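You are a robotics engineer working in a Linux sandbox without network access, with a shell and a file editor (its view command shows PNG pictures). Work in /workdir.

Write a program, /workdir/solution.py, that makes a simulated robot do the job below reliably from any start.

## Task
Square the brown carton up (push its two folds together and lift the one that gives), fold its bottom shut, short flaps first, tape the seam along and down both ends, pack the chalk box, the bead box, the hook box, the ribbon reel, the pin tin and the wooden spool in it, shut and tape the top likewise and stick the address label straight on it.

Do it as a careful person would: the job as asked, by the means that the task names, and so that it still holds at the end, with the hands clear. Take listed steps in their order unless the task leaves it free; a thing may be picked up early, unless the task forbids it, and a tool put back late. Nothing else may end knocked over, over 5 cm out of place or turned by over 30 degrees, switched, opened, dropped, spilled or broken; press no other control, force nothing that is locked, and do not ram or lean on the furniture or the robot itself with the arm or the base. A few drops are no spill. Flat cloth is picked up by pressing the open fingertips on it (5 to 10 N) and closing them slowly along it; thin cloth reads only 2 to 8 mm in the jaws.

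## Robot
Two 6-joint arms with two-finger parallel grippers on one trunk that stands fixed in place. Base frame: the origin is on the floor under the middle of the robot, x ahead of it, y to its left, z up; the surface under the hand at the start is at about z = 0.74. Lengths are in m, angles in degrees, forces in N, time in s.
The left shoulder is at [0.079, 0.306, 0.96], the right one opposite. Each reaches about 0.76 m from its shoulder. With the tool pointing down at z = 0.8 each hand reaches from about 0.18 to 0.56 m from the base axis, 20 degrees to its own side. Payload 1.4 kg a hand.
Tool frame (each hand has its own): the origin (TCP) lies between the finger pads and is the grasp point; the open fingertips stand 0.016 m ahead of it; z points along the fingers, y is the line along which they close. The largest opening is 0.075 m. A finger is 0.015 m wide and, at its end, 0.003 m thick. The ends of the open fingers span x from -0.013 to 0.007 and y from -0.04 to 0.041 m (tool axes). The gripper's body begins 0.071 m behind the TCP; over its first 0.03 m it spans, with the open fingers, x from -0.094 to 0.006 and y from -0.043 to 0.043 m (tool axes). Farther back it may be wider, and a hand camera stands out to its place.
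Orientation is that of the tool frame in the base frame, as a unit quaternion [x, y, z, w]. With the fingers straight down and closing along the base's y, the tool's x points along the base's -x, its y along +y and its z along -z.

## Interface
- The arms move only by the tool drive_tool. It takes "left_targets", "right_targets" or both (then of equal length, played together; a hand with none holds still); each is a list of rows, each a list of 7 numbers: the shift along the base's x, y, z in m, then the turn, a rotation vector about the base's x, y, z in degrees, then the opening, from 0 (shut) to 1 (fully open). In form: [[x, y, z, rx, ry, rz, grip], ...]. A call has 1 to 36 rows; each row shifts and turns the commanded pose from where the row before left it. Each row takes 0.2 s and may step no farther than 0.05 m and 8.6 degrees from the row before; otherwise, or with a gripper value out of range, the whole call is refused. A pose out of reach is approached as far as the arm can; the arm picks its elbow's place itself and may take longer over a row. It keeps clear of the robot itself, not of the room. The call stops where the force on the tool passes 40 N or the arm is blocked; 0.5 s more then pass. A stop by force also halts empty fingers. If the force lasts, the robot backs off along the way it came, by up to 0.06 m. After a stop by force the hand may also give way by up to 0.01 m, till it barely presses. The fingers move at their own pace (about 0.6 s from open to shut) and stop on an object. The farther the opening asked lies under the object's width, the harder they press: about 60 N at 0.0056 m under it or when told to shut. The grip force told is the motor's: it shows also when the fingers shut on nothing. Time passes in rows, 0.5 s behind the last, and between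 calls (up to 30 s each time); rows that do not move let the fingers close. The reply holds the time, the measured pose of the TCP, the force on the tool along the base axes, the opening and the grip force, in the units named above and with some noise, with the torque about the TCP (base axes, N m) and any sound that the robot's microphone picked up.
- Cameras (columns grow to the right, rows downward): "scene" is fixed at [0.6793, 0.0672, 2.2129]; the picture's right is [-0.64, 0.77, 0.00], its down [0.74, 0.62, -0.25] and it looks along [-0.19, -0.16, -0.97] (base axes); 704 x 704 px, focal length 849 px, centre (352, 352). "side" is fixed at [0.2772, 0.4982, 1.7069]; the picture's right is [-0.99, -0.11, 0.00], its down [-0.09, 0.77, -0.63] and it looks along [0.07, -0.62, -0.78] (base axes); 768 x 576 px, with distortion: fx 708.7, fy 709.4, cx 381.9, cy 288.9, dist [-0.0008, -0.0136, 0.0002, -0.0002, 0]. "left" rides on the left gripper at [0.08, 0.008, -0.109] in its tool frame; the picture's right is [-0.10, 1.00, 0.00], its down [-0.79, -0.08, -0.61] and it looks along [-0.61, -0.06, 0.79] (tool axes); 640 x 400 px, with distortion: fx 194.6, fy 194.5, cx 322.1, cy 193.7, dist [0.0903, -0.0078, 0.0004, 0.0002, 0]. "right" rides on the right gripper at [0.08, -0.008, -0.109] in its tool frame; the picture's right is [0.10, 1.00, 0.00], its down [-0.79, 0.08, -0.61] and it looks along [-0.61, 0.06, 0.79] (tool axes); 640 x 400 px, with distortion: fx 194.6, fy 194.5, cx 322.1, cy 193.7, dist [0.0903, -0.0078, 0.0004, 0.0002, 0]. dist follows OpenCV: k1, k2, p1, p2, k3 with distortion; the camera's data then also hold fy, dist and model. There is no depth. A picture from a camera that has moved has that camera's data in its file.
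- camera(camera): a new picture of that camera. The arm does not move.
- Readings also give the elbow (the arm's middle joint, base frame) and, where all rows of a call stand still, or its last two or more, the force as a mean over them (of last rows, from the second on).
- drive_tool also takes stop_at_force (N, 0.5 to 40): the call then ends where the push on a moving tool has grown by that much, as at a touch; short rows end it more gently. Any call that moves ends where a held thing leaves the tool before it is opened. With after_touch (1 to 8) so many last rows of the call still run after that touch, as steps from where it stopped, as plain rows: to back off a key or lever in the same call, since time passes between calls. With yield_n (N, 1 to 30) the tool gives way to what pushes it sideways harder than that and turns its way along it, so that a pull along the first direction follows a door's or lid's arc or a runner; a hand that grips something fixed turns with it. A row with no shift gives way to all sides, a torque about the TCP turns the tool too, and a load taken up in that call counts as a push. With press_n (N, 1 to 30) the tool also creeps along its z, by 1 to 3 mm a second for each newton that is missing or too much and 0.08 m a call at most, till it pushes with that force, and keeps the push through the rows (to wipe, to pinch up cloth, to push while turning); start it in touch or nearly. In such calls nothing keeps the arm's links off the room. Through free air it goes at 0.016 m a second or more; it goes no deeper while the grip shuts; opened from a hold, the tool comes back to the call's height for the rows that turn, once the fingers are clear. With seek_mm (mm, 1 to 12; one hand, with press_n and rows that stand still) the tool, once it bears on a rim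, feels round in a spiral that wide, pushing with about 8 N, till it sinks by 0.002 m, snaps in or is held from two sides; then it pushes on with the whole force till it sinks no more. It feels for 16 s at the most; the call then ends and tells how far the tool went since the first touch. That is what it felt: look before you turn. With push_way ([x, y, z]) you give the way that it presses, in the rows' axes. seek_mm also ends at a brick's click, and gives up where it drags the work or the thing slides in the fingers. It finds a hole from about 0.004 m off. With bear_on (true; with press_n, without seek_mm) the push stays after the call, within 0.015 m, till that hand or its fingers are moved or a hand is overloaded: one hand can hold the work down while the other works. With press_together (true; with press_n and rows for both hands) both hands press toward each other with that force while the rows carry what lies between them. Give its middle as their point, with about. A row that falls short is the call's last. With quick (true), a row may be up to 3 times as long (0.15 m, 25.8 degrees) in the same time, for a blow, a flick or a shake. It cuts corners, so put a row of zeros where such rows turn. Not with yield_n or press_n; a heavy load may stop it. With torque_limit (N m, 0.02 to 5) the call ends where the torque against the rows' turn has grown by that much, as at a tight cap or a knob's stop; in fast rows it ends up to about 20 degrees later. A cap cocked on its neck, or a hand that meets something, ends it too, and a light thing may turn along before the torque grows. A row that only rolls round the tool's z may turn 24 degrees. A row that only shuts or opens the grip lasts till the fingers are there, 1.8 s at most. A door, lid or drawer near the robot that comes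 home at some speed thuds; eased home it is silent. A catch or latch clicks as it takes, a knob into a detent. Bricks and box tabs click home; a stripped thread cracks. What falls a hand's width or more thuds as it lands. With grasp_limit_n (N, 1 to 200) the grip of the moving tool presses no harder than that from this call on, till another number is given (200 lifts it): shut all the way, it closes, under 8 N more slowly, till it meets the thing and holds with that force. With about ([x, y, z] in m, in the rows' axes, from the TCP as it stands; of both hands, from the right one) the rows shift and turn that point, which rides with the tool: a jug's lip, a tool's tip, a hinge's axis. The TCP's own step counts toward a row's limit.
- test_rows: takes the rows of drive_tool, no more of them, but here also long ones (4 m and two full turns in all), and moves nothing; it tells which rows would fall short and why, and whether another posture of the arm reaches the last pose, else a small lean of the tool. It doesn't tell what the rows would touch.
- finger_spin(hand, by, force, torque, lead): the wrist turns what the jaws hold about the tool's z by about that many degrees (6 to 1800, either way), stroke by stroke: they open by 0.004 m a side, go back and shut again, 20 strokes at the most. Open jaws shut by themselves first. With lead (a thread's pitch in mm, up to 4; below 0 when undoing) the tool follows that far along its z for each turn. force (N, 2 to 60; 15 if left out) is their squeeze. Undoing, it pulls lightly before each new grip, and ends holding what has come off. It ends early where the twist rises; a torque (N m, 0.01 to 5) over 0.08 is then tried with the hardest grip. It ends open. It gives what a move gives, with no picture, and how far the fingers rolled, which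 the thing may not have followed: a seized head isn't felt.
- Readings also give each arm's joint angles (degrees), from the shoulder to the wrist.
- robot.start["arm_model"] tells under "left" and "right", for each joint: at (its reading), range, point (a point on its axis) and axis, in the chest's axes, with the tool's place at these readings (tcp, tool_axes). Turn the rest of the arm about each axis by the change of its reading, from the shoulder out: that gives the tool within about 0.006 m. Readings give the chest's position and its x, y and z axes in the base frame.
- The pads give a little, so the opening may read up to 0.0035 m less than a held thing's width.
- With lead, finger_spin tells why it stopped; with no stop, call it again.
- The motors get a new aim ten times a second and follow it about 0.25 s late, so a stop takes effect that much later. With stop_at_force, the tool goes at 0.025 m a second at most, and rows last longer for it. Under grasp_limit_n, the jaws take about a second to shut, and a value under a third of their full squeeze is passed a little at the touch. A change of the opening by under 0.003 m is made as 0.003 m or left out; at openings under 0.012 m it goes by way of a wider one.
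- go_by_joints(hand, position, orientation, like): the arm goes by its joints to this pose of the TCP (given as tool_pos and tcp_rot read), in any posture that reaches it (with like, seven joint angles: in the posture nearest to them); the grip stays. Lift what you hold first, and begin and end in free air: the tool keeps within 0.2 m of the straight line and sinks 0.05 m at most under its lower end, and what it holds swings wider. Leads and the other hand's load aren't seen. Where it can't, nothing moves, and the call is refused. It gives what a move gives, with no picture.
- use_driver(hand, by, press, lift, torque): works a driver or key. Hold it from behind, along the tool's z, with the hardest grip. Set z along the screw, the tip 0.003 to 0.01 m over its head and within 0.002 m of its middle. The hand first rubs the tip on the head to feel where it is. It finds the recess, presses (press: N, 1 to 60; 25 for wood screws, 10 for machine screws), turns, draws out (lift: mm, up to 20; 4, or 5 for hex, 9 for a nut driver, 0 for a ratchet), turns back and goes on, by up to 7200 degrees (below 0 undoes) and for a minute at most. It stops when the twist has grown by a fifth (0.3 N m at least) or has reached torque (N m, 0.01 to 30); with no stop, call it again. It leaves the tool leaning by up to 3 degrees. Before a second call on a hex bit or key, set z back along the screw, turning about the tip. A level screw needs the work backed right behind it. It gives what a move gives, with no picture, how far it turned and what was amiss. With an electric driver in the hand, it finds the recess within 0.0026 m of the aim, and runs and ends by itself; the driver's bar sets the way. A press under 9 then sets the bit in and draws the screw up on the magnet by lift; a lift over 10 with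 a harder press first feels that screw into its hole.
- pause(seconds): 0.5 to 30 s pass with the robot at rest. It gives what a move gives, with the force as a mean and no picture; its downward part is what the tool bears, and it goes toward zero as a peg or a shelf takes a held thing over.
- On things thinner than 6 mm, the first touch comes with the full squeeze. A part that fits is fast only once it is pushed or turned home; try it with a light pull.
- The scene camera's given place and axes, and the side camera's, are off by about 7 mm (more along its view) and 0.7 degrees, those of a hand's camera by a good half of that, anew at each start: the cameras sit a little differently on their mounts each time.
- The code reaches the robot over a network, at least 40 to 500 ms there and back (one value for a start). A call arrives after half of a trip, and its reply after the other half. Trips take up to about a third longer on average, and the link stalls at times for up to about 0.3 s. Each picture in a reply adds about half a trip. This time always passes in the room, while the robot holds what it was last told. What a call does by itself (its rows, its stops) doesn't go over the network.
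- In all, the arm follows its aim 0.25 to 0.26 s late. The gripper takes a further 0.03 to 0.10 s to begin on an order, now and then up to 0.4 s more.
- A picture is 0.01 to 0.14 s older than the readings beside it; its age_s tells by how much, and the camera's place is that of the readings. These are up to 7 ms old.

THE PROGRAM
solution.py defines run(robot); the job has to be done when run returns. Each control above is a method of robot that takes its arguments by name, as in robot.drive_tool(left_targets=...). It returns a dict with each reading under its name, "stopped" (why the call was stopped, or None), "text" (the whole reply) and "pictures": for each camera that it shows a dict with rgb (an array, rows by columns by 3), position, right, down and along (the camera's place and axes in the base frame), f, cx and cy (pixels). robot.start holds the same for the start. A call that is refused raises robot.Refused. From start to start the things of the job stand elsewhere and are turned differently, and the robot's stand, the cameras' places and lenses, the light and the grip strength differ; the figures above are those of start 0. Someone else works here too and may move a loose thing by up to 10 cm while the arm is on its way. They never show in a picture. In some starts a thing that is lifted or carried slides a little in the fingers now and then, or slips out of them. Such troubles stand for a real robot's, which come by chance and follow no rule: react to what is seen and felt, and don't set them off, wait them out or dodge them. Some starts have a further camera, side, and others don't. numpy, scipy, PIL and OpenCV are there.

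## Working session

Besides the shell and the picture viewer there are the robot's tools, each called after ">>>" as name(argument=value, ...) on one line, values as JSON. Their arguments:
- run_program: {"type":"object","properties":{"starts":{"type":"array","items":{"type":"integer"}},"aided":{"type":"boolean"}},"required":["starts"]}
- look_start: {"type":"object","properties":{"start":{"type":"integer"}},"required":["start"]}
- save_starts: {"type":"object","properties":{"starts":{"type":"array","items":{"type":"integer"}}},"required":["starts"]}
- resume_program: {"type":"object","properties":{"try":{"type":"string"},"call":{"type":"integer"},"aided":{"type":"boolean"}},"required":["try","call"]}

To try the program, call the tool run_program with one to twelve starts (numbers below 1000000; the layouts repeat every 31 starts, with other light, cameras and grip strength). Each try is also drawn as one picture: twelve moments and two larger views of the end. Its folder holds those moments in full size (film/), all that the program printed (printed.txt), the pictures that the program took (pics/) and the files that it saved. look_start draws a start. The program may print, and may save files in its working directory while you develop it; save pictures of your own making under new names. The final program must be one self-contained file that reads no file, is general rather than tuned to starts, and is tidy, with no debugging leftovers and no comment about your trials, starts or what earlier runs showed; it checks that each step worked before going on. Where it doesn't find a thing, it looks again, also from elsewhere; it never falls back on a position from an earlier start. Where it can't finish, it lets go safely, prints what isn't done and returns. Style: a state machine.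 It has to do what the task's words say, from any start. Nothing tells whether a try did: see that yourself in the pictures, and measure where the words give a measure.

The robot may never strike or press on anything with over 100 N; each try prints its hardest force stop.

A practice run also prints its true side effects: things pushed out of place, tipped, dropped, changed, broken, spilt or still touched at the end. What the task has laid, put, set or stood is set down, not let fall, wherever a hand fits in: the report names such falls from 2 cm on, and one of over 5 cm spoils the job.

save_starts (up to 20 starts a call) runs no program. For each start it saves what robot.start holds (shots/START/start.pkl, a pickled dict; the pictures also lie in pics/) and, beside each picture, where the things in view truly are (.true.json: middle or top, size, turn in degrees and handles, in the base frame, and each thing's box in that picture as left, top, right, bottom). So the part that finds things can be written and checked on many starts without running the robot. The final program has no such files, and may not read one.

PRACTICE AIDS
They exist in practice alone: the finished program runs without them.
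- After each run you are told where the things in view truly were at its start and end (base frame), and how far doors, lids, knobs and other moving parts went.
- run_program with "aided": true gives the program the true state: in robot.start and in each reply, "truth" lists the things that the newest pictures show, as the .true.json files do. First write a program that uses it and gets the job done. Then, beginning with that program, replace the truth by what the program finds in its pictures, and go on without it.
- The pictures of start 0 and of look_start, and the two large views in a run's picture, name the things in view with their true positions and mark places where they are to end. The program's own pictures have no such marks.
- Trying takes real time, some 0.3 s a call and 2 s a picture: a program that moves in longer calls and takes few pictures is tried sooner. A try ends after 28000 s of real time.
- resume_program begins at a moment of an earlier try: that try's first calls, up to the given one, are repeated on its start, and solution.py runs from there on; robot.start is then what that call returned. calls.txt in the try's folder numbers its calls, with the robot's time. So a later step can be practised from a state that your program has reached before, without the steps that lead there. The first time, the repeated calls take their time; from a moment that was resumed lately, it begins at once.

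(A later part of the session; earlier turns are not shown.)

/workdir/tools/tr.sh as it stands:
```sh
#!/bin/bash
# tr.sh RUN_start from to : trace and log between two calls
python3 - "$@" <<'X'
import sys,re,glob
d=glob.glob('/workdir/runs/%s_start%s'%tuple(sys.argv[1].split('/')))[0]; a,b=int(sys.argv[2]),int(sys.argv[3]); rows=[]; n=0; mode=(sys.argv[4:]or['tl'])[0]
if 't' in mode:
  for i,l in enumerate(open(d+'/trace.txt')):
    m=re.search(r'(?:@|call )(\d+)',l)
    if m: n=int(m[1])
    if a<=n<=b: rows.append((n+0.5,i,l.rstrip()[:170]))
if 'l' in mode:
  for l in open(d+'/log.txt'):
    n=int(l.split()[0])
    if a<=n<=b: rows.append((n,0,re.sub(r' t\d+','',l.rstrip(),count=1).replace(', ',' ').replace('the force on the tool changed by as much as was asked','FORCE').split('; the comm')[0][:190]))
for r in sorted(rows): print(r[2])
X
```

>>> run_program(starts=[64,66,67,69,74,76,77,78,79], aided=true)

```text
start 64: the program ran to its end; ended at 1626 s after 1058 calls; force stops 0; side effects: none; picture: runs/107_start64/film.png
truly, at the start (base frame, m): brown carton middle [0.518, -0.082, 0.742], turned -93.0 degrees; chalk box middle [0.381, 0.085, 0.752], turned -139.0 degrees; brown carton inside top [0.473, -0.079, 0.818], turned -93.0 degrees; bead box middle [0.364, 0.24, 0.757], turned 169.0 degrees; hook box middle [0.539, 0.098, 0.75], turned 96.0 degrees; ribbon reel middle [0.349, 0.164, 0.754], turned -79.0 degrees; pin tin middle [0.465, 0.113, 0.753], turned 136.0 degrees; wooden spool middle [0.334, -0.085, 0.76], turned -111.0 degrees; address label middle [0.641, 0.16, 0.815], turned -82.0 degrees; cone holder middle [0.331, 0.473, 0.757], turned -85.0 degrees; brown carton back bottom flap middle [0.421, -0.227,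 0.751], turned to 0.0 degrees (shut 90.0, open 0.0); brown carton front bottom flap middle [0.429, -0.077, 0.742], turned to 0.0 degrees (shut 90.0, open 0.0); cone holder middle [0.337, 0.414, 0.757], turned -85.0 degrees; brown carton left bottom flap middle [0.435, -0.042, 0.748], turned to 0.0 degrees (shut 90.0, open 0.0); felt pad middle [0.325, 0.549, 0.744], turned -85.0 degrees; brown carton right bottom flap middle [0.423, -0.262, 0.744], turned to -0.0 degrees (shut 90.0, open 0.0)
truly, at the end (base frame, m): brown carton middle [0.552, -0.151, 0.792], turned -52.0 degrees; brown carton inside top [0.491, -0.198, 0.748], turned -52.0 degrees; bead box middle [0.525, -0.172, 0.76], turned -47.0 degrees; hook box middle [0.479, -0.129, 0.757], turned 127.0 degrees; ribbon reel middle [0.448, -0.165, 0.761], turned -89.0 degrees; pin tin middle [0.506, -0.254, 0.76], turned -93.0 degrees; wooden spool middle [0.474, -0.216, 0.764], turned -53.0 degrees; address label middle [0.47, -0.224, 0.845], turned -144.0 degrees; cone holder middle [0.337, 0.414, 0.757], turned -85.0 degrees; cone holder middle [0.331, 0.473, 0.757], turned -85.0 degrees; cone holder middle [0.342, 0.354, 0.757], turned -85.0 degrees; spool rod middle [0.439, 0.307, 0.794], turned -85.0 degrees; cone holder middle [0.347, 0.294, 0.757], turned -85.0 degrees; spool rod middle [0.481, 0.311, 0.794], turned -85.0 degrees; felt pad middle [0.325, 0.549, 0.744], turned -85.0 degrees; thread guide bar middle [0.415, 0.521, 0.746], turned -85.0 degrees
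truly, parts that move: brown carton back bottom flap turns from 90 (shut) to 0 (open) degrees: 0 at the start, -1.8 to 90.3 on the way, 90 at the end; brown carton front bottom flap turns from 90 (shut) to 0 (open) degrees: 0 at the start, -5 to 90.3 on the way, 90 at the end; brown carton left bottom flap turns from 90 (shut) to 0 (open) degrees: 0 at the start, -0.3 to 163.7 on the way, 89.7 at the end; brown carton right bottom flap turns from 90 (shut) to 0 (open) degrees: -0 at the start, -0.1 to 164.1 on the way, 89.7 at the end; brown carton back wall turns from 90 (shut) to 0 (open) degrees: 178 at the start, 89.7 to 178 on the way, 91.8 at the end; brown carton left wall turns from 90 (shut) to 0 (open) degrees: 2 at the start, 2 to 89.2 on the way, 88.2 at the end; brown carton left top flap turns from 90 (shut) to 0 (open) degrees: 0 at the start, -0.1 to 146.6 on the way, 89.9 at the end; brown carton front top flap turns from 90 (shut) to 0 (open) degrees: 0 at the start, -0.8 to 90.3 on the way, 90.2 at the end
@90 square: the fold did not give
@196 square: the finger missed the lower layer
@411 take_gun: stopped in row 4 (right hand): the held thing left the tool; the commanded pose is now the meas
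@1055 Done.
END call 1058 t1625 cpu90 mem261 [0.552,

start 66: the program ran to its end; ended at 1415 s after 898 calls; force stops 0; side effects: none; picture: runs/107_start66/film.png
truly, at the start (base frame, m): brown carton middle [0.462, -0.152, 0.742], turned -56.0 degrees; chalk box middle [0.463, 0.058, 0.752], turned 127.0 degrees; brown carton inside top [0.426, -0.177, 0.818], turned -56.0 degrees; bead box middle [0.315, -0.027, 0.757], turned 112.0 degrees; hook box middle [0.557, 0.014, 0.75], turned -39.0 degrees; ribbon reel middle [0.345, 0.083, 0.754], turned -54.0 degrees; pin tin middle [0.42, 0.159, 0.753], turned 84.0 degrees; wooden spool middle [0.48, 0.148, 0.76], turned 174.0 degrees; address label middle [0.665, 0.027, 0.815], turned -64.0 degrees; brown carton left bottom flap middle [0.372, -0.17, 0.748], turned to 0.0 degrees (shut 90.0, open 0.0); cone holder middle [0.354, 0.41, 0.757], turned -91.0 degrees; brown carton front bottom flap middle [0.389, -0.202, 0.742], turned to 0.0 degrees (shut 90.0, open 0.0); cone holder middle [0.353, 0.35, 0.757], turned -91.0 degrees; felt pad middle [0.356, 0.486, 0.744], turned -91.0 degrees; brown carton left wall middle [0.443, -0.123, 0.748], turned to 2.0 degrees (shut 90.0, open 0.0); cone holder middle [0.351, 0.29, 0.757], turned -91.0 degrees
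truly, at the end (base frame, m): brown carton middle [0.556, -0.17, 0.792], turned -52.0 degrees; chalk box middle [0.562, -0.241, 0.759], turned -62.0 degrees; brown carton inside top [0.496, -0.218, 0.748], turned -52.0 degrees; bead box middle [0.525, -0.19, 0.76], turned -54.0 degrees; hook box middle [0.485, -0.145, 0.757], turned 136.0 degrees; ribbon reel middle [0.45, -0.188, 0.761], turned -72.0 degrees; pin tin middle [0.509, -0.273, 0.76], turned -164.0 degrees; wooden spool middle [0.479, -0.234, 0.764], turned -89.0 degrees; address label middle [0.472, -0.241, 0.845], turned -143.0 degrees; cone holder middle [0.354, 0.41, 0.757], turned -91.0 degrees; cone holder middle [0.353, 0.35, 0.757], turned -91.0 degrees; felt pad middle [0.356, 0.486, 0.744], turned -91.0 degrees; cone holder middle [0.351, 0.29, 0.757], turned -91.0 degrees; thread guide bar middle [0.443, 0.448, 0.746], turned -91.0 degrees; spool rod middle [0.443, 0.233, 0.794], turned -91.0 degrees; felt pad middle [0.358, 0.569, 0.744], turned -91.0 degrees
truly, parts that move: brown carton left bottom flap turns from 90 (shut) to 0 (open) degrees: 0 at the start, -0.8 to 164.8 on the way, 89.7 at the end; brown carton front bottom flap turns from 90 (shut) to 0 (open) degrees: 0 at the start, -4.3 to 90.3 on the way, 90 at the end; brown carton left wall turns from 90 (shut) to 0 (open) degrees: 2 at the start, 2 to 90.5 on the way, 88.3 at the end; brown carton left top flap turns from 90 (shut) to 0 (open) degrees: 0 at the start, 0 to 146.6 on the way, 89.9 at the end; brown carton front top flap turns from 90 (shut) to 0 (open) degrees: 0 at the start, -1.2 to 90.3 on the way, 90.2 at the end; brown carton back wall turns from 90 (shut) to 0 (open) degrees: 178 at the start, 89.5 to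 178 on the way, 91.7 at the end; brown carton back bottom flap turns from 90 (shut) to 0 (open) degrees: 0 at the start, -5.9 to 90.3 on the way, 90 at the end; brown carton back top flap turns from 90 (shut) to 0 (open) degrees: 0 at the start, -0.7 to 90.3 on the way, 90.2 at the end
@895 Done.
END call 898 t1414 cpu69 mem229 [0.556,

start 67: the program ran to its end; ended at 810 s after 409 calls; force stops 0; side effects: none; picture: runs/107_start67/film.png
truly, at the start (base frame, m): brown carton middle [0.447, -0.19, 0.742], turned -91.0 degrees; chalk box middle [0.33, 0.073, 0.752], turned 42.0 degrees; brown carton inside top [0.402, -0.189, 0.818], turned -91.0 degrees; bead box middle [0.535, 0.138, 0.757], turned -88.0 degrees; hook box middle [0.371, -0.019, 0.75], turned -128.0 degrees; ribbon reel middle [0.392, 0.196, 0.754], turned 91.0 degrees; pin tin middle [0.503, -0.002, 0.753], turned -73.0 degrees; wooden spool middle [0.616, -0.055, 0.76], turned 162.0 degrees; address label middle [0.657, 0.072, 0.815], turned -93.0 degrees; brown carton front bottom flap middle [0.358, -0.188, 0.742], turned to 0.0 degrees (shut 90.0, open 0.0); brown carton left bottom flap middle [0.362, -0.153, 0.748], turned to 0.0 degrees (shut 90.0, open 0.0); cone holder middle [0.379, 0.443, 0.757], turned -93.0 degrees; cone holder middle [0.375, 0.383, 0.757], turned -93.0 degrees; cone holder middle [0.372, 0.323, 0.757], turned -93.0 degrees; brown carton back bottom flap middle [0.355, -0.338, 0.751], turned to 0.0 degrees (shut 90.0, open 0.0); brown carton left wall middle [0.447, -0.155, 0.748], turned to 2.0 degrees (shut 90.0, open 0.0)
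truly, at the end (base frame, m): brown carton middle [0.334, -0.229, 0.895], turned -74.0 degrees; chalk box middle [0.33, 0.073, 0.752], turned 42.0 degrees; brown carton inside top [0.377, -0.216, 0.819], turned -74.0 degrees; bead box middle [0.535, 0.138, 0.757], turned -88.0 degrees; hook box middle [0.371, -0.019, 0.75], turned -128.0 degrees; ribbon reel middle [0.392, 0.196, 0.754], turned 91.0 degrees; pin tin middle [0.503, -0.002, 0.753], turned -73.0 degrees; wooden spool middle [0.407, 0.044, 0.76], turned -147.0 degrees; address label middle [0.657, 0.072, 0.815], turned -93.0 degrees; brown carton front top flap middle [0.249, -0.253, 0.895], turned to 1.1 degrees (shut 90.0, open 0.0); cone holder middle [0.375, 0.383, 0.757], turned -93.0 degrees; cone holder middle [0.379, 0.443, 0.757], turned -93.0 degrees; cone holder middle [0.372, 0.323, 0.757], turned -93.0 degrees; spool rod middle [0.462, 0.263, 0.794], turned -93.0 degrees; brown carton front bottom flap middle [0.383, -0.215, 0.857], turned to 90.2 degrees (shut 90.0, open 0.0); felt pad middle [0.383, 0.519, 0.744], turned -93.0 degrees
truly, parts that move: brown carton front bottom flap turns from 90 (shut) to 0 (open) degrees: 0 at the start, -3.8 to 90.3 on the way, 90.2 at the end; brown carton left bottom flap turns from 90 (shut) to 0 (open) degrees: 0 at the start, -1 to 163.7 on the way, 90 at the end; brown carton back bottom flap turns from 90 (shut) to 0 (open) degrees: 0 at the start, -7.2 to 90.3 on the way, 90.3 at the end; brown carton left wall turns from 90 (shut) to 0 (open) degrees: 2 at the start, 2 to 89.9 on the way, 87.5 at the end; brown carton left top flap turns from 90 (shut) to 0 (open) degrees: 0 at the start, 0 to 0 on the way, 0 at the end; brown carton front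 top flap turns from 90 (shut) to 0 (open) degrees: 0 at the start, 0 to 1.4 on the way, 1.1 at the end; brown carton back wall turns from 90 (shut) to 0 (open) degrees: 178 at the start, 90.1 to 178 on the way, 92.5 at the end; brown carton back top flap turns from 90 (shut) to 0 (open) degrees: 0 at the start, 0 to 0.9 on the way, 0.9 at the end
@336 stand: there is no room to stand the carton up
@347 stand: there is no room to stand the carton up
@358 stand: there is no room to stand the carton up
@369 stand: there is no room to stand the carton up
@380 stand: there is no room to stand the carton up
@391 stand: there is no room to stand the carton up
@402 stand: there is no room to stand the carton up
@406 Not done: packing the chalk box, packing the bead box, packing the hook box, packing the ribbon reel, pac
END call 409 t809 cpu132 mem269 [0.334,

start 69: the program ran to its end; ended at 1443 s after 911 calls; force stops 0; side effects: none; picture: runs/107_start69/film.png
truly, at the start (base frame, m): brown carton middle [0.423, -0.133, 0.742], turned -100.0 degrees; chalk box middle [0.292, -0.003, 0.752], turned 77.0 degrees; brown carton inside top [0.379, -0.125, 0.818], turned -100.0 degrees; bead box middle [0.37, 0.099, 0.757], turned -84.0 degrees; hook box middle [0.428, 0.221, 0.75], turned -94.0 degrees; ribbon reel middle [0.299, 0.092, 0.754], turned -174.0 degrees; pin tin middle [0.346, 0.204, 0.753], turned 79.0 degrees; wooden spool middle [0.55, 0.004, 0.76], turned 68.0 degrees; address label middle [0.507, 0.119, 0.815], turned -94.0 degrees; cone holder middle [0.298, 0.497, 0.757], turned -90.0 degrees; thread guide bar middle [0.385, 0.537, 0.746], turned -90.0 degrees; cone holder middle [0.298, 0.437, 0.757], turned -90.0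 degrees; brown carton front bottom flap middle [0.336, -0.117, 0.742], turned to 0.0 degrees (shut 90.0, open 0.0); brown carton left bottom flap middle [0.346, -0.083, 0.748], turned to 0.0 degrees (shut 90.0, open 0.0); felt pad middle [0.297, 0.573, 0.744], turned -90.0 degrees; brown carton back bottom flap middle [0.309, -0.264, 0.751], turned to 0.0 degrees (shut 90.0, open 0.0)
truly, at the end (base frame, m): brown carton middle [0.536, -0.155, 0.792], turned -53.0 degrees; chalk box middle [0.54, -0.227, 0.759], turned 122.0 degrees; brown carton inside top [0.475, -0.202, 0.748], turned -53.0 degrees; bead box middle [0.507, -0.176, 0.76], turned 125.0 degrees; hook box middle [0.461, -0.121, 0.757], turned 140.0 degrees; ribbon reel middle [0.425, -0.171, 0.761], turned 164.0 degrees; pin tin middle [0.488, -0.255, 0.76], turned -60.0 degrees; wooden spool middle [0.458, -0.215, 0.764], turned 134.0 degrees; address label middle [0.45, -0.222, 0.845], turned -144.0 degrees; spool rod middle [0.391, 0.322, 0.794], turned -90.0 degrees; cone holder middle [0.298, 0.377, 0.757], turned -90.0 degrees; spool rod middle [0.433, 0.322, 0.794], turned -90.0 degrees; cone holder middle [0.298, 0.497, 0.757], turned -90.0 degrees; cone holder middle [0.298, 0.317, 0.757], turned -90.0 degrees; spool rod middle [0.475, 0.322, 0.794], turned -90.0 degrees; thread guide bar middle [0.385, 0.537, 0.746], turned -90.0 degrees
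truly, parts that move: brown carton front bottom flap turns from 90 (shut) to 0 (open) degrees: 0 at the start, -3.6 to 90.3 on the way, 90 at the end; brown carton left bottom flap turns from 90 (shut) to 0 (open) degrees: 0 at the start, -1.4 to 163.3 on the way, 89.7 at the end; brown carton back bottom flap turns from 90 (shut) to 0 (open) degrees: 0 at the start, -2.2 to 90.3 on the way, 90 at the end; brown carton left wall turns from 90 (shut) to 0 (open) degrees: 2 at the start, 2 to 89.6 on the way, 88.8 at the end; brown carton left top flap turns from 90 (shut) to 0 (open) degrees: 0 at the start, -1.2 to 146.5 on the way, 89.9 at the end; brown carton back wall turns from 90 (shut) to 0 (open) degrees: 178 at the start, 90.4 to 178 on the way, 91.2 at the end; brown carton front top flap turns from 90 (shut) to 0 (open) degrees: 0 at the start, -0.3 to 90.3 on the way, 90.2 at the end; brown carton back top flap turns from 90 (shut) to 0 (open) degrees: 0 at the start, -0.8 to 90.3 on the way, 90.2 at the end
@541 fetch: the wooden spool is not where it was seen
@908 Done.
END call 911 t1443 cpu70 mem234 [0.536,

start 74: the program ran to its end; ended at 1618 s after 898 calls; force stops 0; side effects: none; picture: runs/107_start74/film.png
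truly, at the start (base frame, m): brown carton middle [0.429, -0.178, 0.742], turned -89.0 degrees; chalk box middle [0.448, 0.167, 0.752], turned -74.0 degrees; brown carton inside top [0.384, -0.178, 0.818], turned -89.0 degrees; bead box middle [0.423, -0.014, 0.757], turned -129.0 degrees; hook box middle [0.615, -0.03, 0.75], turned 65.0 degrees; ribbon reel middle [0.563, 0.081, 0.754], turned -67.0 degrees; pin tin middle [0.348, 0.027, 0.753], turned 24.0 degrees; wooden spool middle [0.379, 0.144, 0.76], turned -7.0 degrees; address label middle [0.661, 0.132, 0.815], turned -88.0 degrees; cone holder middle [0.381, 0.396, 0.757], turned -96.0 degrees; cone holder middle [0.387, 0.455, 0.757], turned -96.0 degrees; cone holder middle [0.374, 0.336, 0.757], turned -96.0 degrees; brown carton left bottom flap middle [0.343, -0.144, 0.748], turned to 0.0 degrees (shut 90.0, open 0.0); brown carton front bottom flap middle [0.34, -0.179, 0.742], turned to 0.0 degrees (shut 90.0, open 0.0); felt pad middle [0.395, 0.531, 0.744], turned -96.0 degrees; cone holder middle [0.368, 0.276, 0.757], turned -96.0 degrees
truly, at the end (base frame, m): brown carton middle [0.549, -0.166, 0.792], turned -53.0 degrees; chalk box middle [0.552, -0.233, 0.759], turned 124.0 degrees; brown carton inside top [0.488, -0.212, 0.748], turned -53.0 degrees; bead box middle [0.517, -0.183, 0.76], turned -57.0 degrees; hook box middle [0.475, -0.137, 0.757], turned 135.0 degrees; ribbon reel middle [0.439, -0.183, 0.761], turned 53.0 degrees; pin tin middle [0.504, -0.268, 0.76], turned -165.0 degrees; wooden spool middle [0.472, -0.231, 0.764], turned 103.0 degrees; address label middle [0.468, -0.236, 0.845], turned -144.0 degrees; cone holder middle [0.381, 0.396, 0.757], turned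 -96.0 degrees; cone holder middle [0.387, 0.455, 0.757], turned -96.0 degrees; cone holder middle [0.374, 0.336, 0.757], turned -96.0 degrees; spool rod middle [0.461, 0.271, 0.794], turned -96.0 degrees; cone holder middle [0.368, 0.276, 0.757], turned -96.0 degrees; felt pad middle [0.395, 0.531, 0.744], turned -96.0 degrees; spool rod middle [0.502, 0.267, 0.794], turned -96.0 degrees
truly, parts that move: brown carton left bottom flap turns from 90 (shut) to 0 (open) degrees: 0 at the start, -0.3 to 163.4 on the way, 89.7 at the end; brown carton front bottom flap turns from 90 (shut) to 0 (open) degrees: 0 at the start, -3 to 90.3 on the way, 90 at the end; brown carton left wall turns from 90 (shut) to 0 (open) degrees: 2 at the start, 2 to 90.6 on the way, 87.4 at the end; brown carton left top flap turns from 90 (shut) to 0 (open) degrees: 0 at the start, -0.5 to 146.7 on the way, 90 at the end; brown carton front top flap turns from 90 (shut) to 0 (open) degrees: 0 at the start, -16.9 to 90.3 on the way, 90.2 at the end; brown carton back bottom flap turns from 90 (shut) to 0 (open) degrees: 0 at the start, -1.5 to 90.3 on the way, 90 at the end; brown carton back wall turns from 90 (shut) to 0 (open) degrees: 178 at the start, 89.4 to 178 on the way, 92.6 at the end; brown carton back top flap turns from 90 (shut) to 0 (open) degrees: 0 at the start, -0.4 to 90.3 on the way, 90.3 at the end
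@378 fetch: the fingers missed the chalk box
@895 Done.
END call 898 t1616 cpu76 mem290 [0.549,

start 76: the program ran to its end; ended at 1683 s after 853 calls; force stops 0; side effects: none; picture: runs/107_start76/film.png
truly, at the start (base frame, m): brown carton middle [0.514, -0.075, 0.742], turned -82.0 degrees; chalk box middle [0.448, 0.191, 0.752], turned 169.0 degrees; brown carton inside top [0.47, -0.081, 0.818], turned -82.0 degrees; bead box middle [0.621, 0.197, 0.757], turned -106.0 degrees; hook box middle [0.549, 0.182, 0.75], turned 96.0 degrees; ribbon reel middle [0.343, 0.133, 0.754], turned 7.0 degrees; pin tin middle [0.522, 0.095, 0.753], turned -147.0 degrees; wooden spool middle [0.671, -0.023, 0.76], turned -35.0 degrees; address label middle [0.716, 0.092, 0.815], turned -84.0 degrees; brown carton back bottom flap middle [0.447, -0.235, 0.751], turned to 0.0 degrees (shut 90.0, open 0.0); brown carton front bottom flap middle [0.426, -0.087, 0.742], turned to 0.0 degrees (shut 90.0, open 0.0); brown carton left bottom flap middle [0.425, -0.052, 0.748], turned to 0.0 degrees (shut 90.0, open 0.0); brown carton back wall middle [0.535, -0.223, 0.751], turned to 178.0 degrees (shut 90.0, open 0.0); cone holder middle [0.388, 0.29, 0.757], turned -94.0 degrees; brown carton left wall middle [0.509, -0.04, 0.748], turned to 2.0 degrees (shut 90.0, open 0.0); spool rod middle [0.481, 0.289, 0.794], turned -94.0 degrees
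truly, at the end (base frame, m): brown carton middle [0.533, -0.174, 0.792], turned -52.0 degrees; chalk box middle [0.542, -0.249, 0.759], turned -59.0 degrees; brown carton inside top [0.473, -0.221, 0.748], turned -52.0 degrees; bead box middle [0.5, -0.192, 0.76], turned 124.0 degrees; hook box middle [0.46, -0.143, 0.757], turned 139.0 degrees; ribbon reel middle [0.427, -0.195, 0.761], turned 151.0 degrees; pin tin middle [0.487, -0.272, 0.76], turned 168.0 degrees; wooden spool middle [0.456, -0.237, 0.764], turned 164.0 degrees; address label middle [0.451, -0.245, 0.845], turned -143.0 degrees; cone holder middle [0.396, 0.41, 0.757], turned -94.0 degrees; cone holder middle [0.392, 0.35, 0.757], turned -94.0 degrees; cone holder middle [0.4, 0.47, 0.757], turned -94.0 degrees; cone holder middle [0.388, 0.29, 0.757], turned -94.0 degrees; spool rod middle [0.481, 0.289, 0.794], turned -94.0 degrees; brown carton back top flap middle [0.444, -0.247, 0.843], turned to 90.2 degrees (shut 90.0, open 0.0); felt pad middle [0.406, 0.546, 0.744], turned -94.0 degrees
truly, parts that move: brown carton back bottom flap turns from 90 (shut) to 0 (open) degrees: 0 at the start, -2 to 90.4 on the way, 90 at the end; brown carton front bottom flap turns from 90 (shut) to 0 (open) degrees: 0 at the start, -2.9 to 90.3 on the way, 90 at the end; brown carton left bottom flap turns from 90 (shut) to 0 (open) degrees: 0 at the start, -1.6 to 165.3 on the way, 89.7 at the end; brown carton back wall turns from 90 (shut) to 0 (open) degrees: 178 at the start, 90.3 to 178 on the way, 91.4 at the end; brown carton left wall turns from 90 (shut) to 0 (open) degrees: 2 at the start, 2 to 89.2 on the way, 88.6 at the end; brown carton back top flap turns from 90 (shut) to 0 (open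) degrees: 0 at the start, 0 to 90.3 on the way, 90.2 at the end; brown carton left top flap turns from 90 (shut) to 0 (open) degrees: 0 at the start, -0.7 to 146.5 on the way, 89.9 at the end; brown carton front top flap turns from 90 (shut) to 0 (open) degrees: 0 at the start, -1.5 to 90.3 on the way, 90.2 at the end
@34 clear_bench: stopped in row 4 (right hand): the held thing left the tool; the commanded pose is now the me
@730 return_gun: stopped in row 7 (right hand): the held thing left the tool; the commanded pose is now the me
@850 Done.
END call 853 t1681 cpu105 mem231 [0.533,

start 77: the program ran to its end; ended at 1478 s after 940 calls; force stops 0; side effects: none; picture: runs/107_start77/film.png
truly, at the start (base frame, m): brown carton middle [0.347, -0.28, 0.742], turned -114.0 degrees; chalk box middle [0.515, 0.084, 0.752], turned 167.0 degrees; brown carton inside top [0.307, -0.261, 0.818], turned -114.0 degrees; bead box middle [0.266, 0.042, 0.757], turned 14.0 degrees; hook box middle [0.515, -0.117, 0.75], turned 87.0 degrees; ribbon reel middle [0.288, -0.081, 0.754], turned -36.0 degrees; pin tin middle [0.372, -0.089, 0.753], turned -13.0 degrees; wooden spool middle [0.427, 0.048, 0.76], turned 162.0 degrees; address label middle [0.594, -0.018, 0.815], turned -96.0 degrees; cone holder middle [0.312, 0.358, 0.757], turned -96.0 degrees; cone holder middle [0.306, 0.298, 0.757], turned -96.0 degrees; felt pad middle [0.319, 0.434, 0.744], turned -96.0 degrees; thread guide bar middle [0.403, 0.389, 0.746], turned -96.0 degrees; cone holder middle [0.3, 0.239, 0.757], turned -96.0 degrees; brown carton back wall middle [0.286, -0.416, 0.751], turned to 178.0 degrees (shut 90.0, open 0.0); brown carton back bottom flap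 middle [0.205, -0.38, 0.751], turned to 0.0 degrees (shut 90.0, open 0.0)
truly, at the end (base frame, m): brown carton middle [0.516, -0.097, 0.792], turned -54.0 degrees; chalk box middle [0.522, -0.172, 0.759], turned 120.0 degrees; brown carton inside top [0.454, -0.142, 0.748], turned -54.0 degrees; bead box middle [0.489, -0.119, 0.76], turned 120.0 degrees; hook box middle [0.446, -0.062, 0.757], turned 141.0 degrees; ribbon reel middle [0.409, -0.111, 0.761], turned 168.0 degrees; pin tin middle [0.471, -0.202, 0.76], turned 124.0 degrees; wooden spool middle [0.44, -0.166, 0.764], turned -9.0 degrees; address label middle [0.426, -0.16, 0.845], turned -145.0 degrees; cone holder middle [0.312, 0.358, 0.757], turned -96.0 degrees; felt pad middle [0.319, 0.434, 0.744], turned -96.0 degrees; cone holder middle [0.306, 0.298, 0.757], turned -96.0 degrees; thread guide bar middle [0.403, 0.389, 0.746], turned -96.0 degrees; felt pad middle [0.327, 0.516, 0.744], turned -96.0 degrees; cone holder middle [0.3, 0.239, 0.757], turned -96.0 degrees; spool rod middle [0.387, 0.175, 0.794], turned -96.0 degrees
truly, parts that move: brown carton back wall turns from 90 (shut) to 0 (open) degrees: 178 at the start, 89.9 to 178 on the way, 91.4 at the end; brown carton back bottom flap turns from 90 (shut) to 0 (open) degrees: 0 at the start, -11.4 to 90.3 on the way, 90 at the end; brown carton left bottom flap turns from 90 (shut) to 0 (open) degrees: 0 at the start, -1 to 165.8 on the way, 89.7 at the end; brown carton front bottom flap turns from 90 (shut) to 0 (open) degrees: 0 at the start, -4.1 to 90.3 on the way, 90 at the end; brown carton left wall turns from 90 (shut) to 0 (open) degrees: 2 at the start, 2 to 90.1 on the way, 88.6 at the end; brown carton left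 top flap turns from 90 (shut) to 0 (open) degrees: 0 at the start, -0.6 to 146.6 on the way, 90 at the end; brown carton front top flap turns from 90 (shut) to 0 (open) degrees: 0 at the start, -1.1 to 90.3 on the way, 90.2 at the end; brown carton back top flap turns from 90 (shut) to 0 (open) degrees: 0 at the start, -0.9 to 90.3 on the way, 90.3 at the end
@723 tape: right hand out of reach, approached as far as the arm can: row 7 (row 7: the arm would meet the oth
@746 take_gun: stopped in row 11 (right hand): the arm was blocked (forearm on something outside); the command
@937 Done.
END call 940 t1478 cpu80 mem228 [0.516,

start 78: the program ran to its end; ended at 1560 s after 948 calls; force stops 0; side effects: none; picture: runs/107_start78/film.png
truly, at the start (base frame, m): brown carton middle [0.432, -0.122, 0.742], turned -86.0 degrees; chalk box middle [0.266, 0.022, 0.752], turned -166.0 degrees; brown carton inside top [0.387, -0.125, 0.818], turned -86.0 degrees; bead box middle [0.279, 0.111, 0.757], turned 15.0 degrees; hook box middle [0.496, 0.079, 0.75], turned 34.0 degrees; ribbon reel middle [0.31, 0.235, 0.754], turned 18.0 degrees; pin tin middle [0.382, 0.17, 0.753], turned -86.0 degrees; wooden spool middle [0.418, 0.228, 0.76], turned -174.0 degrees; address label middle [0.594, 0.14, 0.815], turned -86.0 degrees; spool rod middle [0.376, 0.305, 0.794], turned -86.0 degrees; brown carton left bottom flap middle [0.344, -0.093, 0.748], turned to 0.0 degrees (shut 90.0, open 0.0); brown carton front bottom flap middle [0.343, -0.128, 0.742], turned to 0.0 degrees (shut 90.0, open 0.0); spool rod middle [0.418, 0.308, 0.794], turned -86.0 degrees; spool rod middle [0.46, 0.311, 0.794], turned -86.0 degrees; brown carton left wall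 middle [0.429, -0.087, 0.748], turned to 2.0 degrees (shut 90.0, open 0.0); cone holder middle [0.284, 0.294, 0.757], turned -86.0 degrees
truly, at the end (base frame, m): brown carton middle [0.582, -0.198, 0.792], turned -57.0 degrees; chalk box middle [0.583, -0.271, 0.759], turned -64.0 degrees; brown carton inside top [0.517, -0.239, 0.748], turned -57.0 degrees; bead box middle [0.552, -0.215, 0.76], turned 121.0 degrees; hook box middle [0.514, -0.163, 0.757], turned -51.0 degrees; ribbon reel middle [0.475, -0.205, 0.761], turned 50.0 degrees; pin tin middle [0.531, -0.3, 0.76], turned 38.0 degrees; wooden spool middle [0.503, -0.255, 0.764], turned -86.0 degrees; address label middle [0.594, 0.14, 0.815], turned -86.0 degrees; spool rod middle [0.376, 0.305, 0.794], turned -86.0 degrees; spool rod middle [0.418, 0.308, 0.794], turned -86.0 degrees; cone holder middle [0.276, 0.413, 0.757], turned -86.0 degrees; cone holder middle [0.28, 0.354, 0.757], turned -86.0 degrees; spool rod middle [0.46, 0.311, 0.794], turned -86.0 degrees; cone holder middle [0.284, 0.294, 0.757], turned -86.0 degrees; thread mast middle [0.558, 0.318, 0.85], turned -86.0 degrees
truly, parts that move: brown carton left bottom flap turns from 90 (shut) to 0 (open) degrees: 0 at the start, -1.2 to 164.9 on the way, 89.7 at the end; brown carton front bottom flap turns from 90 (shut) to 0 (open) degrees: 0 at the start, -3 to 90.4 on the way, 90 at the end; brown carton left wall turns from 90 (shut) to 0 (open) degrees: 2 at the start, 2 to 90.1 on the way, 88 at the end; brown carton left top flap turns from 90 (shut) to 0 (open) degrees: 0 at the start, -1 to 146.6 on the way, 90 at the end; brown carton front top flap turns from 90 (shut) to 0 (open) degrees: 0 at the start, -0.8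 to 90.3 on the way, 90.3 at the end; brown carton back wall turns from 90 (shut) to 0 (open) degrees: 178 at the start, 89.9 to 178 on the way, 92 at the end; brown carton back bottom flap turns from 90 (shut) to 0 (open) degrees: 0 at the start, -1.7 to 90.3 on the way, 90 at the end; brown carton back top flap turns from 90 (shut) to 0 (open) degrees: 0 at the start, -0.4 to 90.3 on the way, 90.3 at the end
@756 tape: the long flaps do not go down
@820 tape: the tape does not run along the whole seam and down both ends
@871 tape: right hand out of reach, approached as far as the arm can: row 12 (row 12: the arm would meet the o
@893 take_gun: the tape gun is not where it was seen
@932 tape: the long flaps do not go down
@945 Not done: shutting and taping the top, sticking the label on, tidying up.
END call 948 t1560 cpu86 mem263 [0.582,

start 79: the program ran to its end; ended at 1548 s after 894 calls; force stops 0; side effects: none; picture: runs/107_start79/film.png
truly, at the start (base frame, m): brown carton middle [0.498, -0.207, 0.742], turned -97.0 degrees; chalk box middle [0.454, 0.016, 0.752], turned -136.0 degrees; brown carton inside top [0.453, -0.202, 0.818], turned -97.0 degrees; bead box middle [0.486, 0.095, 0.757], turned -176.0 degrees; hook box middle [0.689, -0.026, 0.75], turned -180.0 degrees; ribbon reel middle [0.422, 0.159, 0.754], turned 178.0 degrees; pin tin middle [0.572, -0.031, 0.753], turned 24.0 degrees; wooden spool middle [0.577, 0.145, 0.76], turned -119.0 degrees; address label middle [0.755, 0.067, 0.815], turned -95.0 degrees; brown carton front bottom flap middle [0.409, -0.196, 0.742], turned to 0.0 degrees (shut 90.0, open 0.0); brown carton left bottom flap middle [0.417, -0.162, 0.748], turned to 0.0 degrees (shut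 90.0, open 0.0); brown carton back bottom flap middle [0.392, -0.345, 0.751], turned to 0.0 degrees (shut 90.0, open 0.0); brown carton left wall middle [0.502, -0.172, 0.748], turned to 2.0 degrees (shut 90.0, open 0.0); brown carton back wall middle [0.48, -0.356, 0.751], turned to 178.0 degrees (shut 90.0, open 0.0); brown carton left top flap middle [0.586, -0.182, 0.748], turned to 0.0 degrees (shut 90.0, open 0.0); cone holder middle [0.453, 0.435, 0.757], turned -96.0 degrees
truly, at the end (base frame, m): brown carton middle [0.554, -0.17, 0.792], turned -52.0 degrees; chalk box middle [0.558, -0.241, 0.759], turned 120.0 degrees; brown carton inside top [0.493, -0.217, 0.748], turned -52.0 degrees; bead box middle [0.523, -0.189, 0.76], turned 129.0 degrees; hook box middle [0.485, -0.142, 0.757], turned -50.0 degrees; ribbon reel middle [0.444, -0.182, 0.761], turned -47.0 degrees; pin tin middle [0.506, -0.27, 0.76], turned 63.0 degrees; wooden spool middle [0.477, -0.234, 0.764], turned 0.0 degrees; address label middle [0.477, -0.244, 0.845], turned -142.0 degrees; cone holder middle [0.447, 0.375, 0.757], turned -96.0 degrees; cone holder middle [0.453, 0.435, 0.757], turned -96.0 degrees; cone holder middle [0.441, 0.315, 0.757], turned -96.0 degrees; cone holder middle [0.434, 0.256, 0.757], turned -96.0 degrees; felt pad middle [0.461, 0.51, 0.744], turned -96.0 degrees; brown carton back top flap middle [0.467, -0.245, 0.843], turned to 90.2 degrees (shut 90.0, open 0.0); spool rod middle [0.527, 0.251, 0.794], turned -96.0 degrees
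truly, parts that move: brown carton front bottom flap turns from 90 (shut) to 0 (open) degrees: 0 at the start, -2.7 to 90.3 on the way, 90 at the end; brown carton left bottom flap turns from 90 (shut) to 0 (open) degrees: 0 at the start, -1.9 to 165.5 on the way, 89.7 at the end; brown carton back bottom flap turns from 90 (shut) to 0 (open) degrees: 0 at the start, -2 to 90.3 on the way, 90 at the end; brown carton left wall turns from 90 (shut) to 0 (open) degrees: 2 at the start, 2 to 90.8 on the way, 87.4 at the end; brown carton back wall turns from 90 (shut) to 0 (open) degrees: 178 at the start, 89.2 to 178 on the way, 92.6 at the end; brown carton left top flap turns from 90 (shut) to 0 (open) degrees: 0 at the start, -0.8 to 146.5 on the way, 89.9 at the end; brown carton front top flap turns from 90 (shut) to 0 (open) degrees: 0 at the start, -3.1 to 90.3 on the way, 90.2 at the end; brown carton right bottom flap turns from 90 (shut) to 0 (open) degrees: -0 at the start, -0.8 to 165.5 on the way, 89.7 at the end
@360 fetch: the fingers missed the chalk box
@891 Done.
END call 894 t1547 cpu73 mem239 [0.554,
```

```bash
cd /workdir; tools/tr.sh 107/67 300 340 t | cut -c1-200; sed -n 120,198p src/plan.py; sed -n '/^def places/,$p' src/plan.py
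```

```text
  fit@303 slr (0.490 -0.216 -50) sk87 L90 R90 N89 F90 sup0.79 n557 | [1 0 0] y-50.0 t90 sk88 bB90 fB90 lB90 rB90
  fit@303 slr (0.490 -0.216 -50) sk87 L90 R90 N67 F53 sup0.56 n483 | [0 0 0] y-50.0 t90 sk88 bB90 fB90 lB90 rB90
== turn_round call 303 t525 cpu31
    goal [ 0.46   -0.21    0.7945] -76.0
    goal [ 0.5   -0.2    0.866] -76.0
    carry {'left': (10, 55, -90), 'right': (70, 45, -90)}
  fit@309 slr (0.489 -0.217 -49) sk87 L90 R90 N89 F90 sup0.72 n444 | [ 0 -1  0] y-50.0 t90 sk88 bB90 lB90 rB90
  fit@317 slr (0.502 -0.202 -76) sk87 L90 R90 N89 F90 sup0.76 n508 | [1 0 0] y-76.0 t90 sk88 bB90 fB90 lB90 rB90
== lay_on_side call 317 t549 cpu33
    swing {'left': (45, 30, -30), 'right': (45, 30, -30)}
  fit@322 slr (0.503 -0.202 -76) sk87 L90 R90 N89 F90 sup0.64 n656 | [ 1 -1  0] y-76.0 t90 sk88 fT1 lB90 rB90
  fit@327 slr (0.508 -0.201 -76) sk87 L90 R90 N89 F90 sup0.65 n625 | [ 0 -1 -1] y-76.0 t100 sk88 fT1 lB90 rB90
  fit@327 slr (0.511 -0.200 -76) sk87 L90 R90 N89 F90 sup0.65 n625 | [4 0 1] y-76.0 t100 sk88 fT1 lB90 rB90
  peek@329 [-17  -2  -3] y-80.0 t147 sk88 fB90 fT1 lB90
  fit@335 slr (0.461 -0.201 -74) sk86 L90 R90 N89 F90 sup0.03 n114 | [ 52  13 -29] y-74.0 t180 sk88 fB90 fT1 lB90 rB90
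  fit@335 slr (0.442 -0.200 -74) sk93 F-3 sup0.10 n134 | [107  33   0] y-74.0 t180 sk88 fB90 fT1 lB90 rB90
  fit@335 slr (0.312 -0.260 -73) sk87 L90 R90 N90 F94 sup0.32 n133 | [-97 -50 -29] y-74.0 t180 sk88 fB90 fT1 lB90 rB90
  fit@335 slr (0.336 -0.233 -74) sk92 F2 sup0.75 n478 | [ 1 -1  0] y-74.0 t180 sk88 fB90 fT1 lB90 rB90
== stand call 335 t580 cpu37
Trouble in stand: there is no room to stand the carton up
   at call 336 required:12<spot:79<stand:99
    yaws = sorted([C.yaw, -110, -102, -94, -86], key=lambda yaw: abs(yaw - C.yaw))
    margin, spot = best_spot(places(*middle[:2], yaws), margins, 10)
    return margin, lying_flat(*spot)


def on_far_flap(C, dip, roll, above=0.0):
    """The hand with its jaws round the edge of the far flap, or with their middle that much above it."""
    R = pointing(C.yaw + 90, dip, roll)
    edge = C.hinge('F')[0] + FLAP * turn(C.e, C.flaps['F']) @ C.w + BOARD / 2 * C.f
    return frame(edge + 0.011 * R[:, 2] + above * cross(C.e, R[:, 2]), R)


def raising(C, end, dip, roll, height):
    """Carton and hand on the way from lying or standing to standing elsewhere, held by the far flap from the third step on.

    The flap of a lying carton first rests on the lower jaw."""
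    if C.w[2] < 0.5:
        start, steps = rolled_up(C), [(0, 90, 0, 0.008), (0, 78, 0, 0.015), (0, 62, 0, 0.008), (0.15, 50, 0.7 * height, 0), (0.6, 38, height, 0)]
    else:
        start, steps = C, [(0, 0, 0, 0)] * 3 + [(0, 14, 0, 0), (0, 26, height, 0)]
    poses = []
    for share, tilt, lift, above in steps + [(1, 26, height, 0), (1, 14, 0.002, 0), (1, 7, 0, 0)]:
        c = tilted(start.but(blend(start.T, end.T, share)), tilt)
        c = c.but(shifted(c.T, lift * UP), **C.flaps)
        poses.append((c, on_far_flap(c, float(np.clip(94 - tilt, dip, 79 if poses else 69)), roll, above)))
    return poses


def before_shearing(goal):
    """Where an open carton is first set down, as squaring it draws it to the left."""
    return goal.but(shifted(goal.T, (0 if goal.sealed else 0.018) * goal.e))


def set_down(leaning, roll):
    return on_far_flap(tilted(leaning, -6), 71 if leaning.sealed else 78, roll)


def plan_raising(C, end, blocks):
    def margins(option):
        steps = raising(C, end, *option)
        for T in (backed(steps[0][1], 0.035), backed(set_down(steps[-1][0], option[1]), 0.036)):
            yield comfort({'right': T}, 0.04, blocks) + 4
        for c, T in steps[::-1]:
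            yield comfort({'right': T}, 0, blocks)
        for c, T in steps[3:-1]:
            yield 1000 * distances(c.points(), blocks).min()

    return best(variants((30, 37, 44), (-90, 90), (0.02, 0.06)), margins, 8)


SWING_HEIGHT, PIVOT, HANDLE = 0.09, (-0.058, -0.032), (0.0, 0.03)


def ends(C, place, out=0.0, lift=0.0):
    """The points of the two end walls at a place across the carton and up from its middle."""
    return {h: C.middle + place[0] * C.g + (place[1] + lift) * UP - SIDE[h] * (END + out) * C.e for h in HANDS}


def plan_carry(C, goal, blocks):
    stations = [(ends(c, HANDLE, out), blocks + [c.solid()]) for c in (C, goal) for out in (0, 0.02)]
    return plan_clamp(stations, variants((10, 35, 55, 70, 85), (55, 45, 65, 75), ROLLS))


def swung(C, angle):
    return C.but(shifted(about(ends(C, PIVOT)['left'], turn(C.e, -angle)) @ C.T, SWING_HEIGHT * UP))


def turned_over(C):
    """The lying carton that a standing one swings into. Its open end is now the one that is worked on."""
    T = swung(C, 90).T @ frame(WIDTH * heading(C.skew), rx(180))
    return Carton(shifted(T, (TABLE + BOARD - T[2, 3]) * UP - 0.05 * C.f), 180 - C.skew, sealed=True)


def plan_swing(C, blocks, tried=()):
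    around = blocks + [Block(frame(C.middle, rz(C.yaw)), (END, 0.17, 0.2), True)]
    stations = [(ends(C, PIVOT, *place), around) for place in ((0, 0), (0, SWING_HEIGHT), (0.02, 0))]
    return plan_clamp(stations, [option for option in BITING if option not in tried], 8)


def places(x, y, yaws):
    """Places round a preferred one, the nearest first."""
    steps = np.arange(-7, 8) * 0.02
    grid = sorted(itertools.product(steps, steps, range(len(yaws))), key=lambda p: math.hypot(p[0], p[1], 0.025 * p[2]))
    return [((x + dx, y + dy), yaws[i]) for dx, dy, i in grid]


def best_spot(spots, margins, enough):
    """The best of the spots or, if none is good enough, of those close round that one."""
    (x, y), yaw = best(spots, margins, enough)[1]
    steps = variants(*[(0, 0.007, -0.007, 0.014, -0.014)] * 2, (0, 3, -3))
    return best([((x + dx, y + dy), yaw + turned) for dx, dy, turned in steps], margins, enough)


def best_place(spots, sealed, margins, room, blocks, enough=11.0):
    def all_margins(spot):
        C = upright(*spot, sealed)
        yield free_room(C, room, blocks)
        yield from margins(C, blocks)

    margin, spot = best_spot(spots, all_margins, enough)
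    return margin, upright(*spot, sealed)


def short_flap_margins(C, blocks):
    for hand in HANDS:
        yield max(spare(hand, ik(hand, pressing(C, hand, (swing, 55, 0), PRESS)[0])) for swing in (0, 30))
    yield plan_press(C, blocks)[0]
    for k in 'LR':
        yield plan_squeeze(C, k, blocks)[0] + 5
        yield plan_bend(C, k, BEND[k], blocks)[0]


def swinging_margins(C, blocks, start, end):
    C = C.but(**SHUT)
    yield 1000 * min(distances(c.points(), blocks).min() for c in (swung(C, 30), swung(C, 60), turned_over(C))) - 10
    yield plan_raising(turned_over(C), end, blocks)[0] + 4
    yield plan_swing(C, blocks)[0]
    yield plan_carry(start, C, blocks)[0] + 6


def taping_margins(C, blocks):
    for place in ((0.16, -0.06, 88), (-0.13, -0.055, 38)):
        yield comfort({'right': working_gun(C, *place) @ WORK_HOLD}, 0.02, blocks, gun_load(WORK_HOLD)[:-1])
    yield comfort({'left': paddle_pose(C, (0, 10))}, 0, blocks)
    yield plan_paddle(C, blocks)[0]
    yield plan_steady(C, blocks)[0]


def sealing_margins(C, blocks):
    yield from taping_margins(C, blocks)
    for k in 'FN':
        yield plan_bend(C.but(L=85, R=85, N=40 * (k == 'F')), k, BEND[k], blocks)[0] + 2


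FOLDING_SPOTS = places(0.42, -0.17, (-78, -86, -70))
SEALING_SPOTS = places(0.475, -0.22, (-52, -57, -47, -62, -42))
SWINGING_SPOTS = places(0.5, -0.2, (-76, -84, -68))
PACKING_SPOTS = places(0.44, -0.21, (-76, -71, -81, -66))
WORK_ZONE = standing((0.56, -0.25), 12, (0.52, 0.4, 0.05))
```

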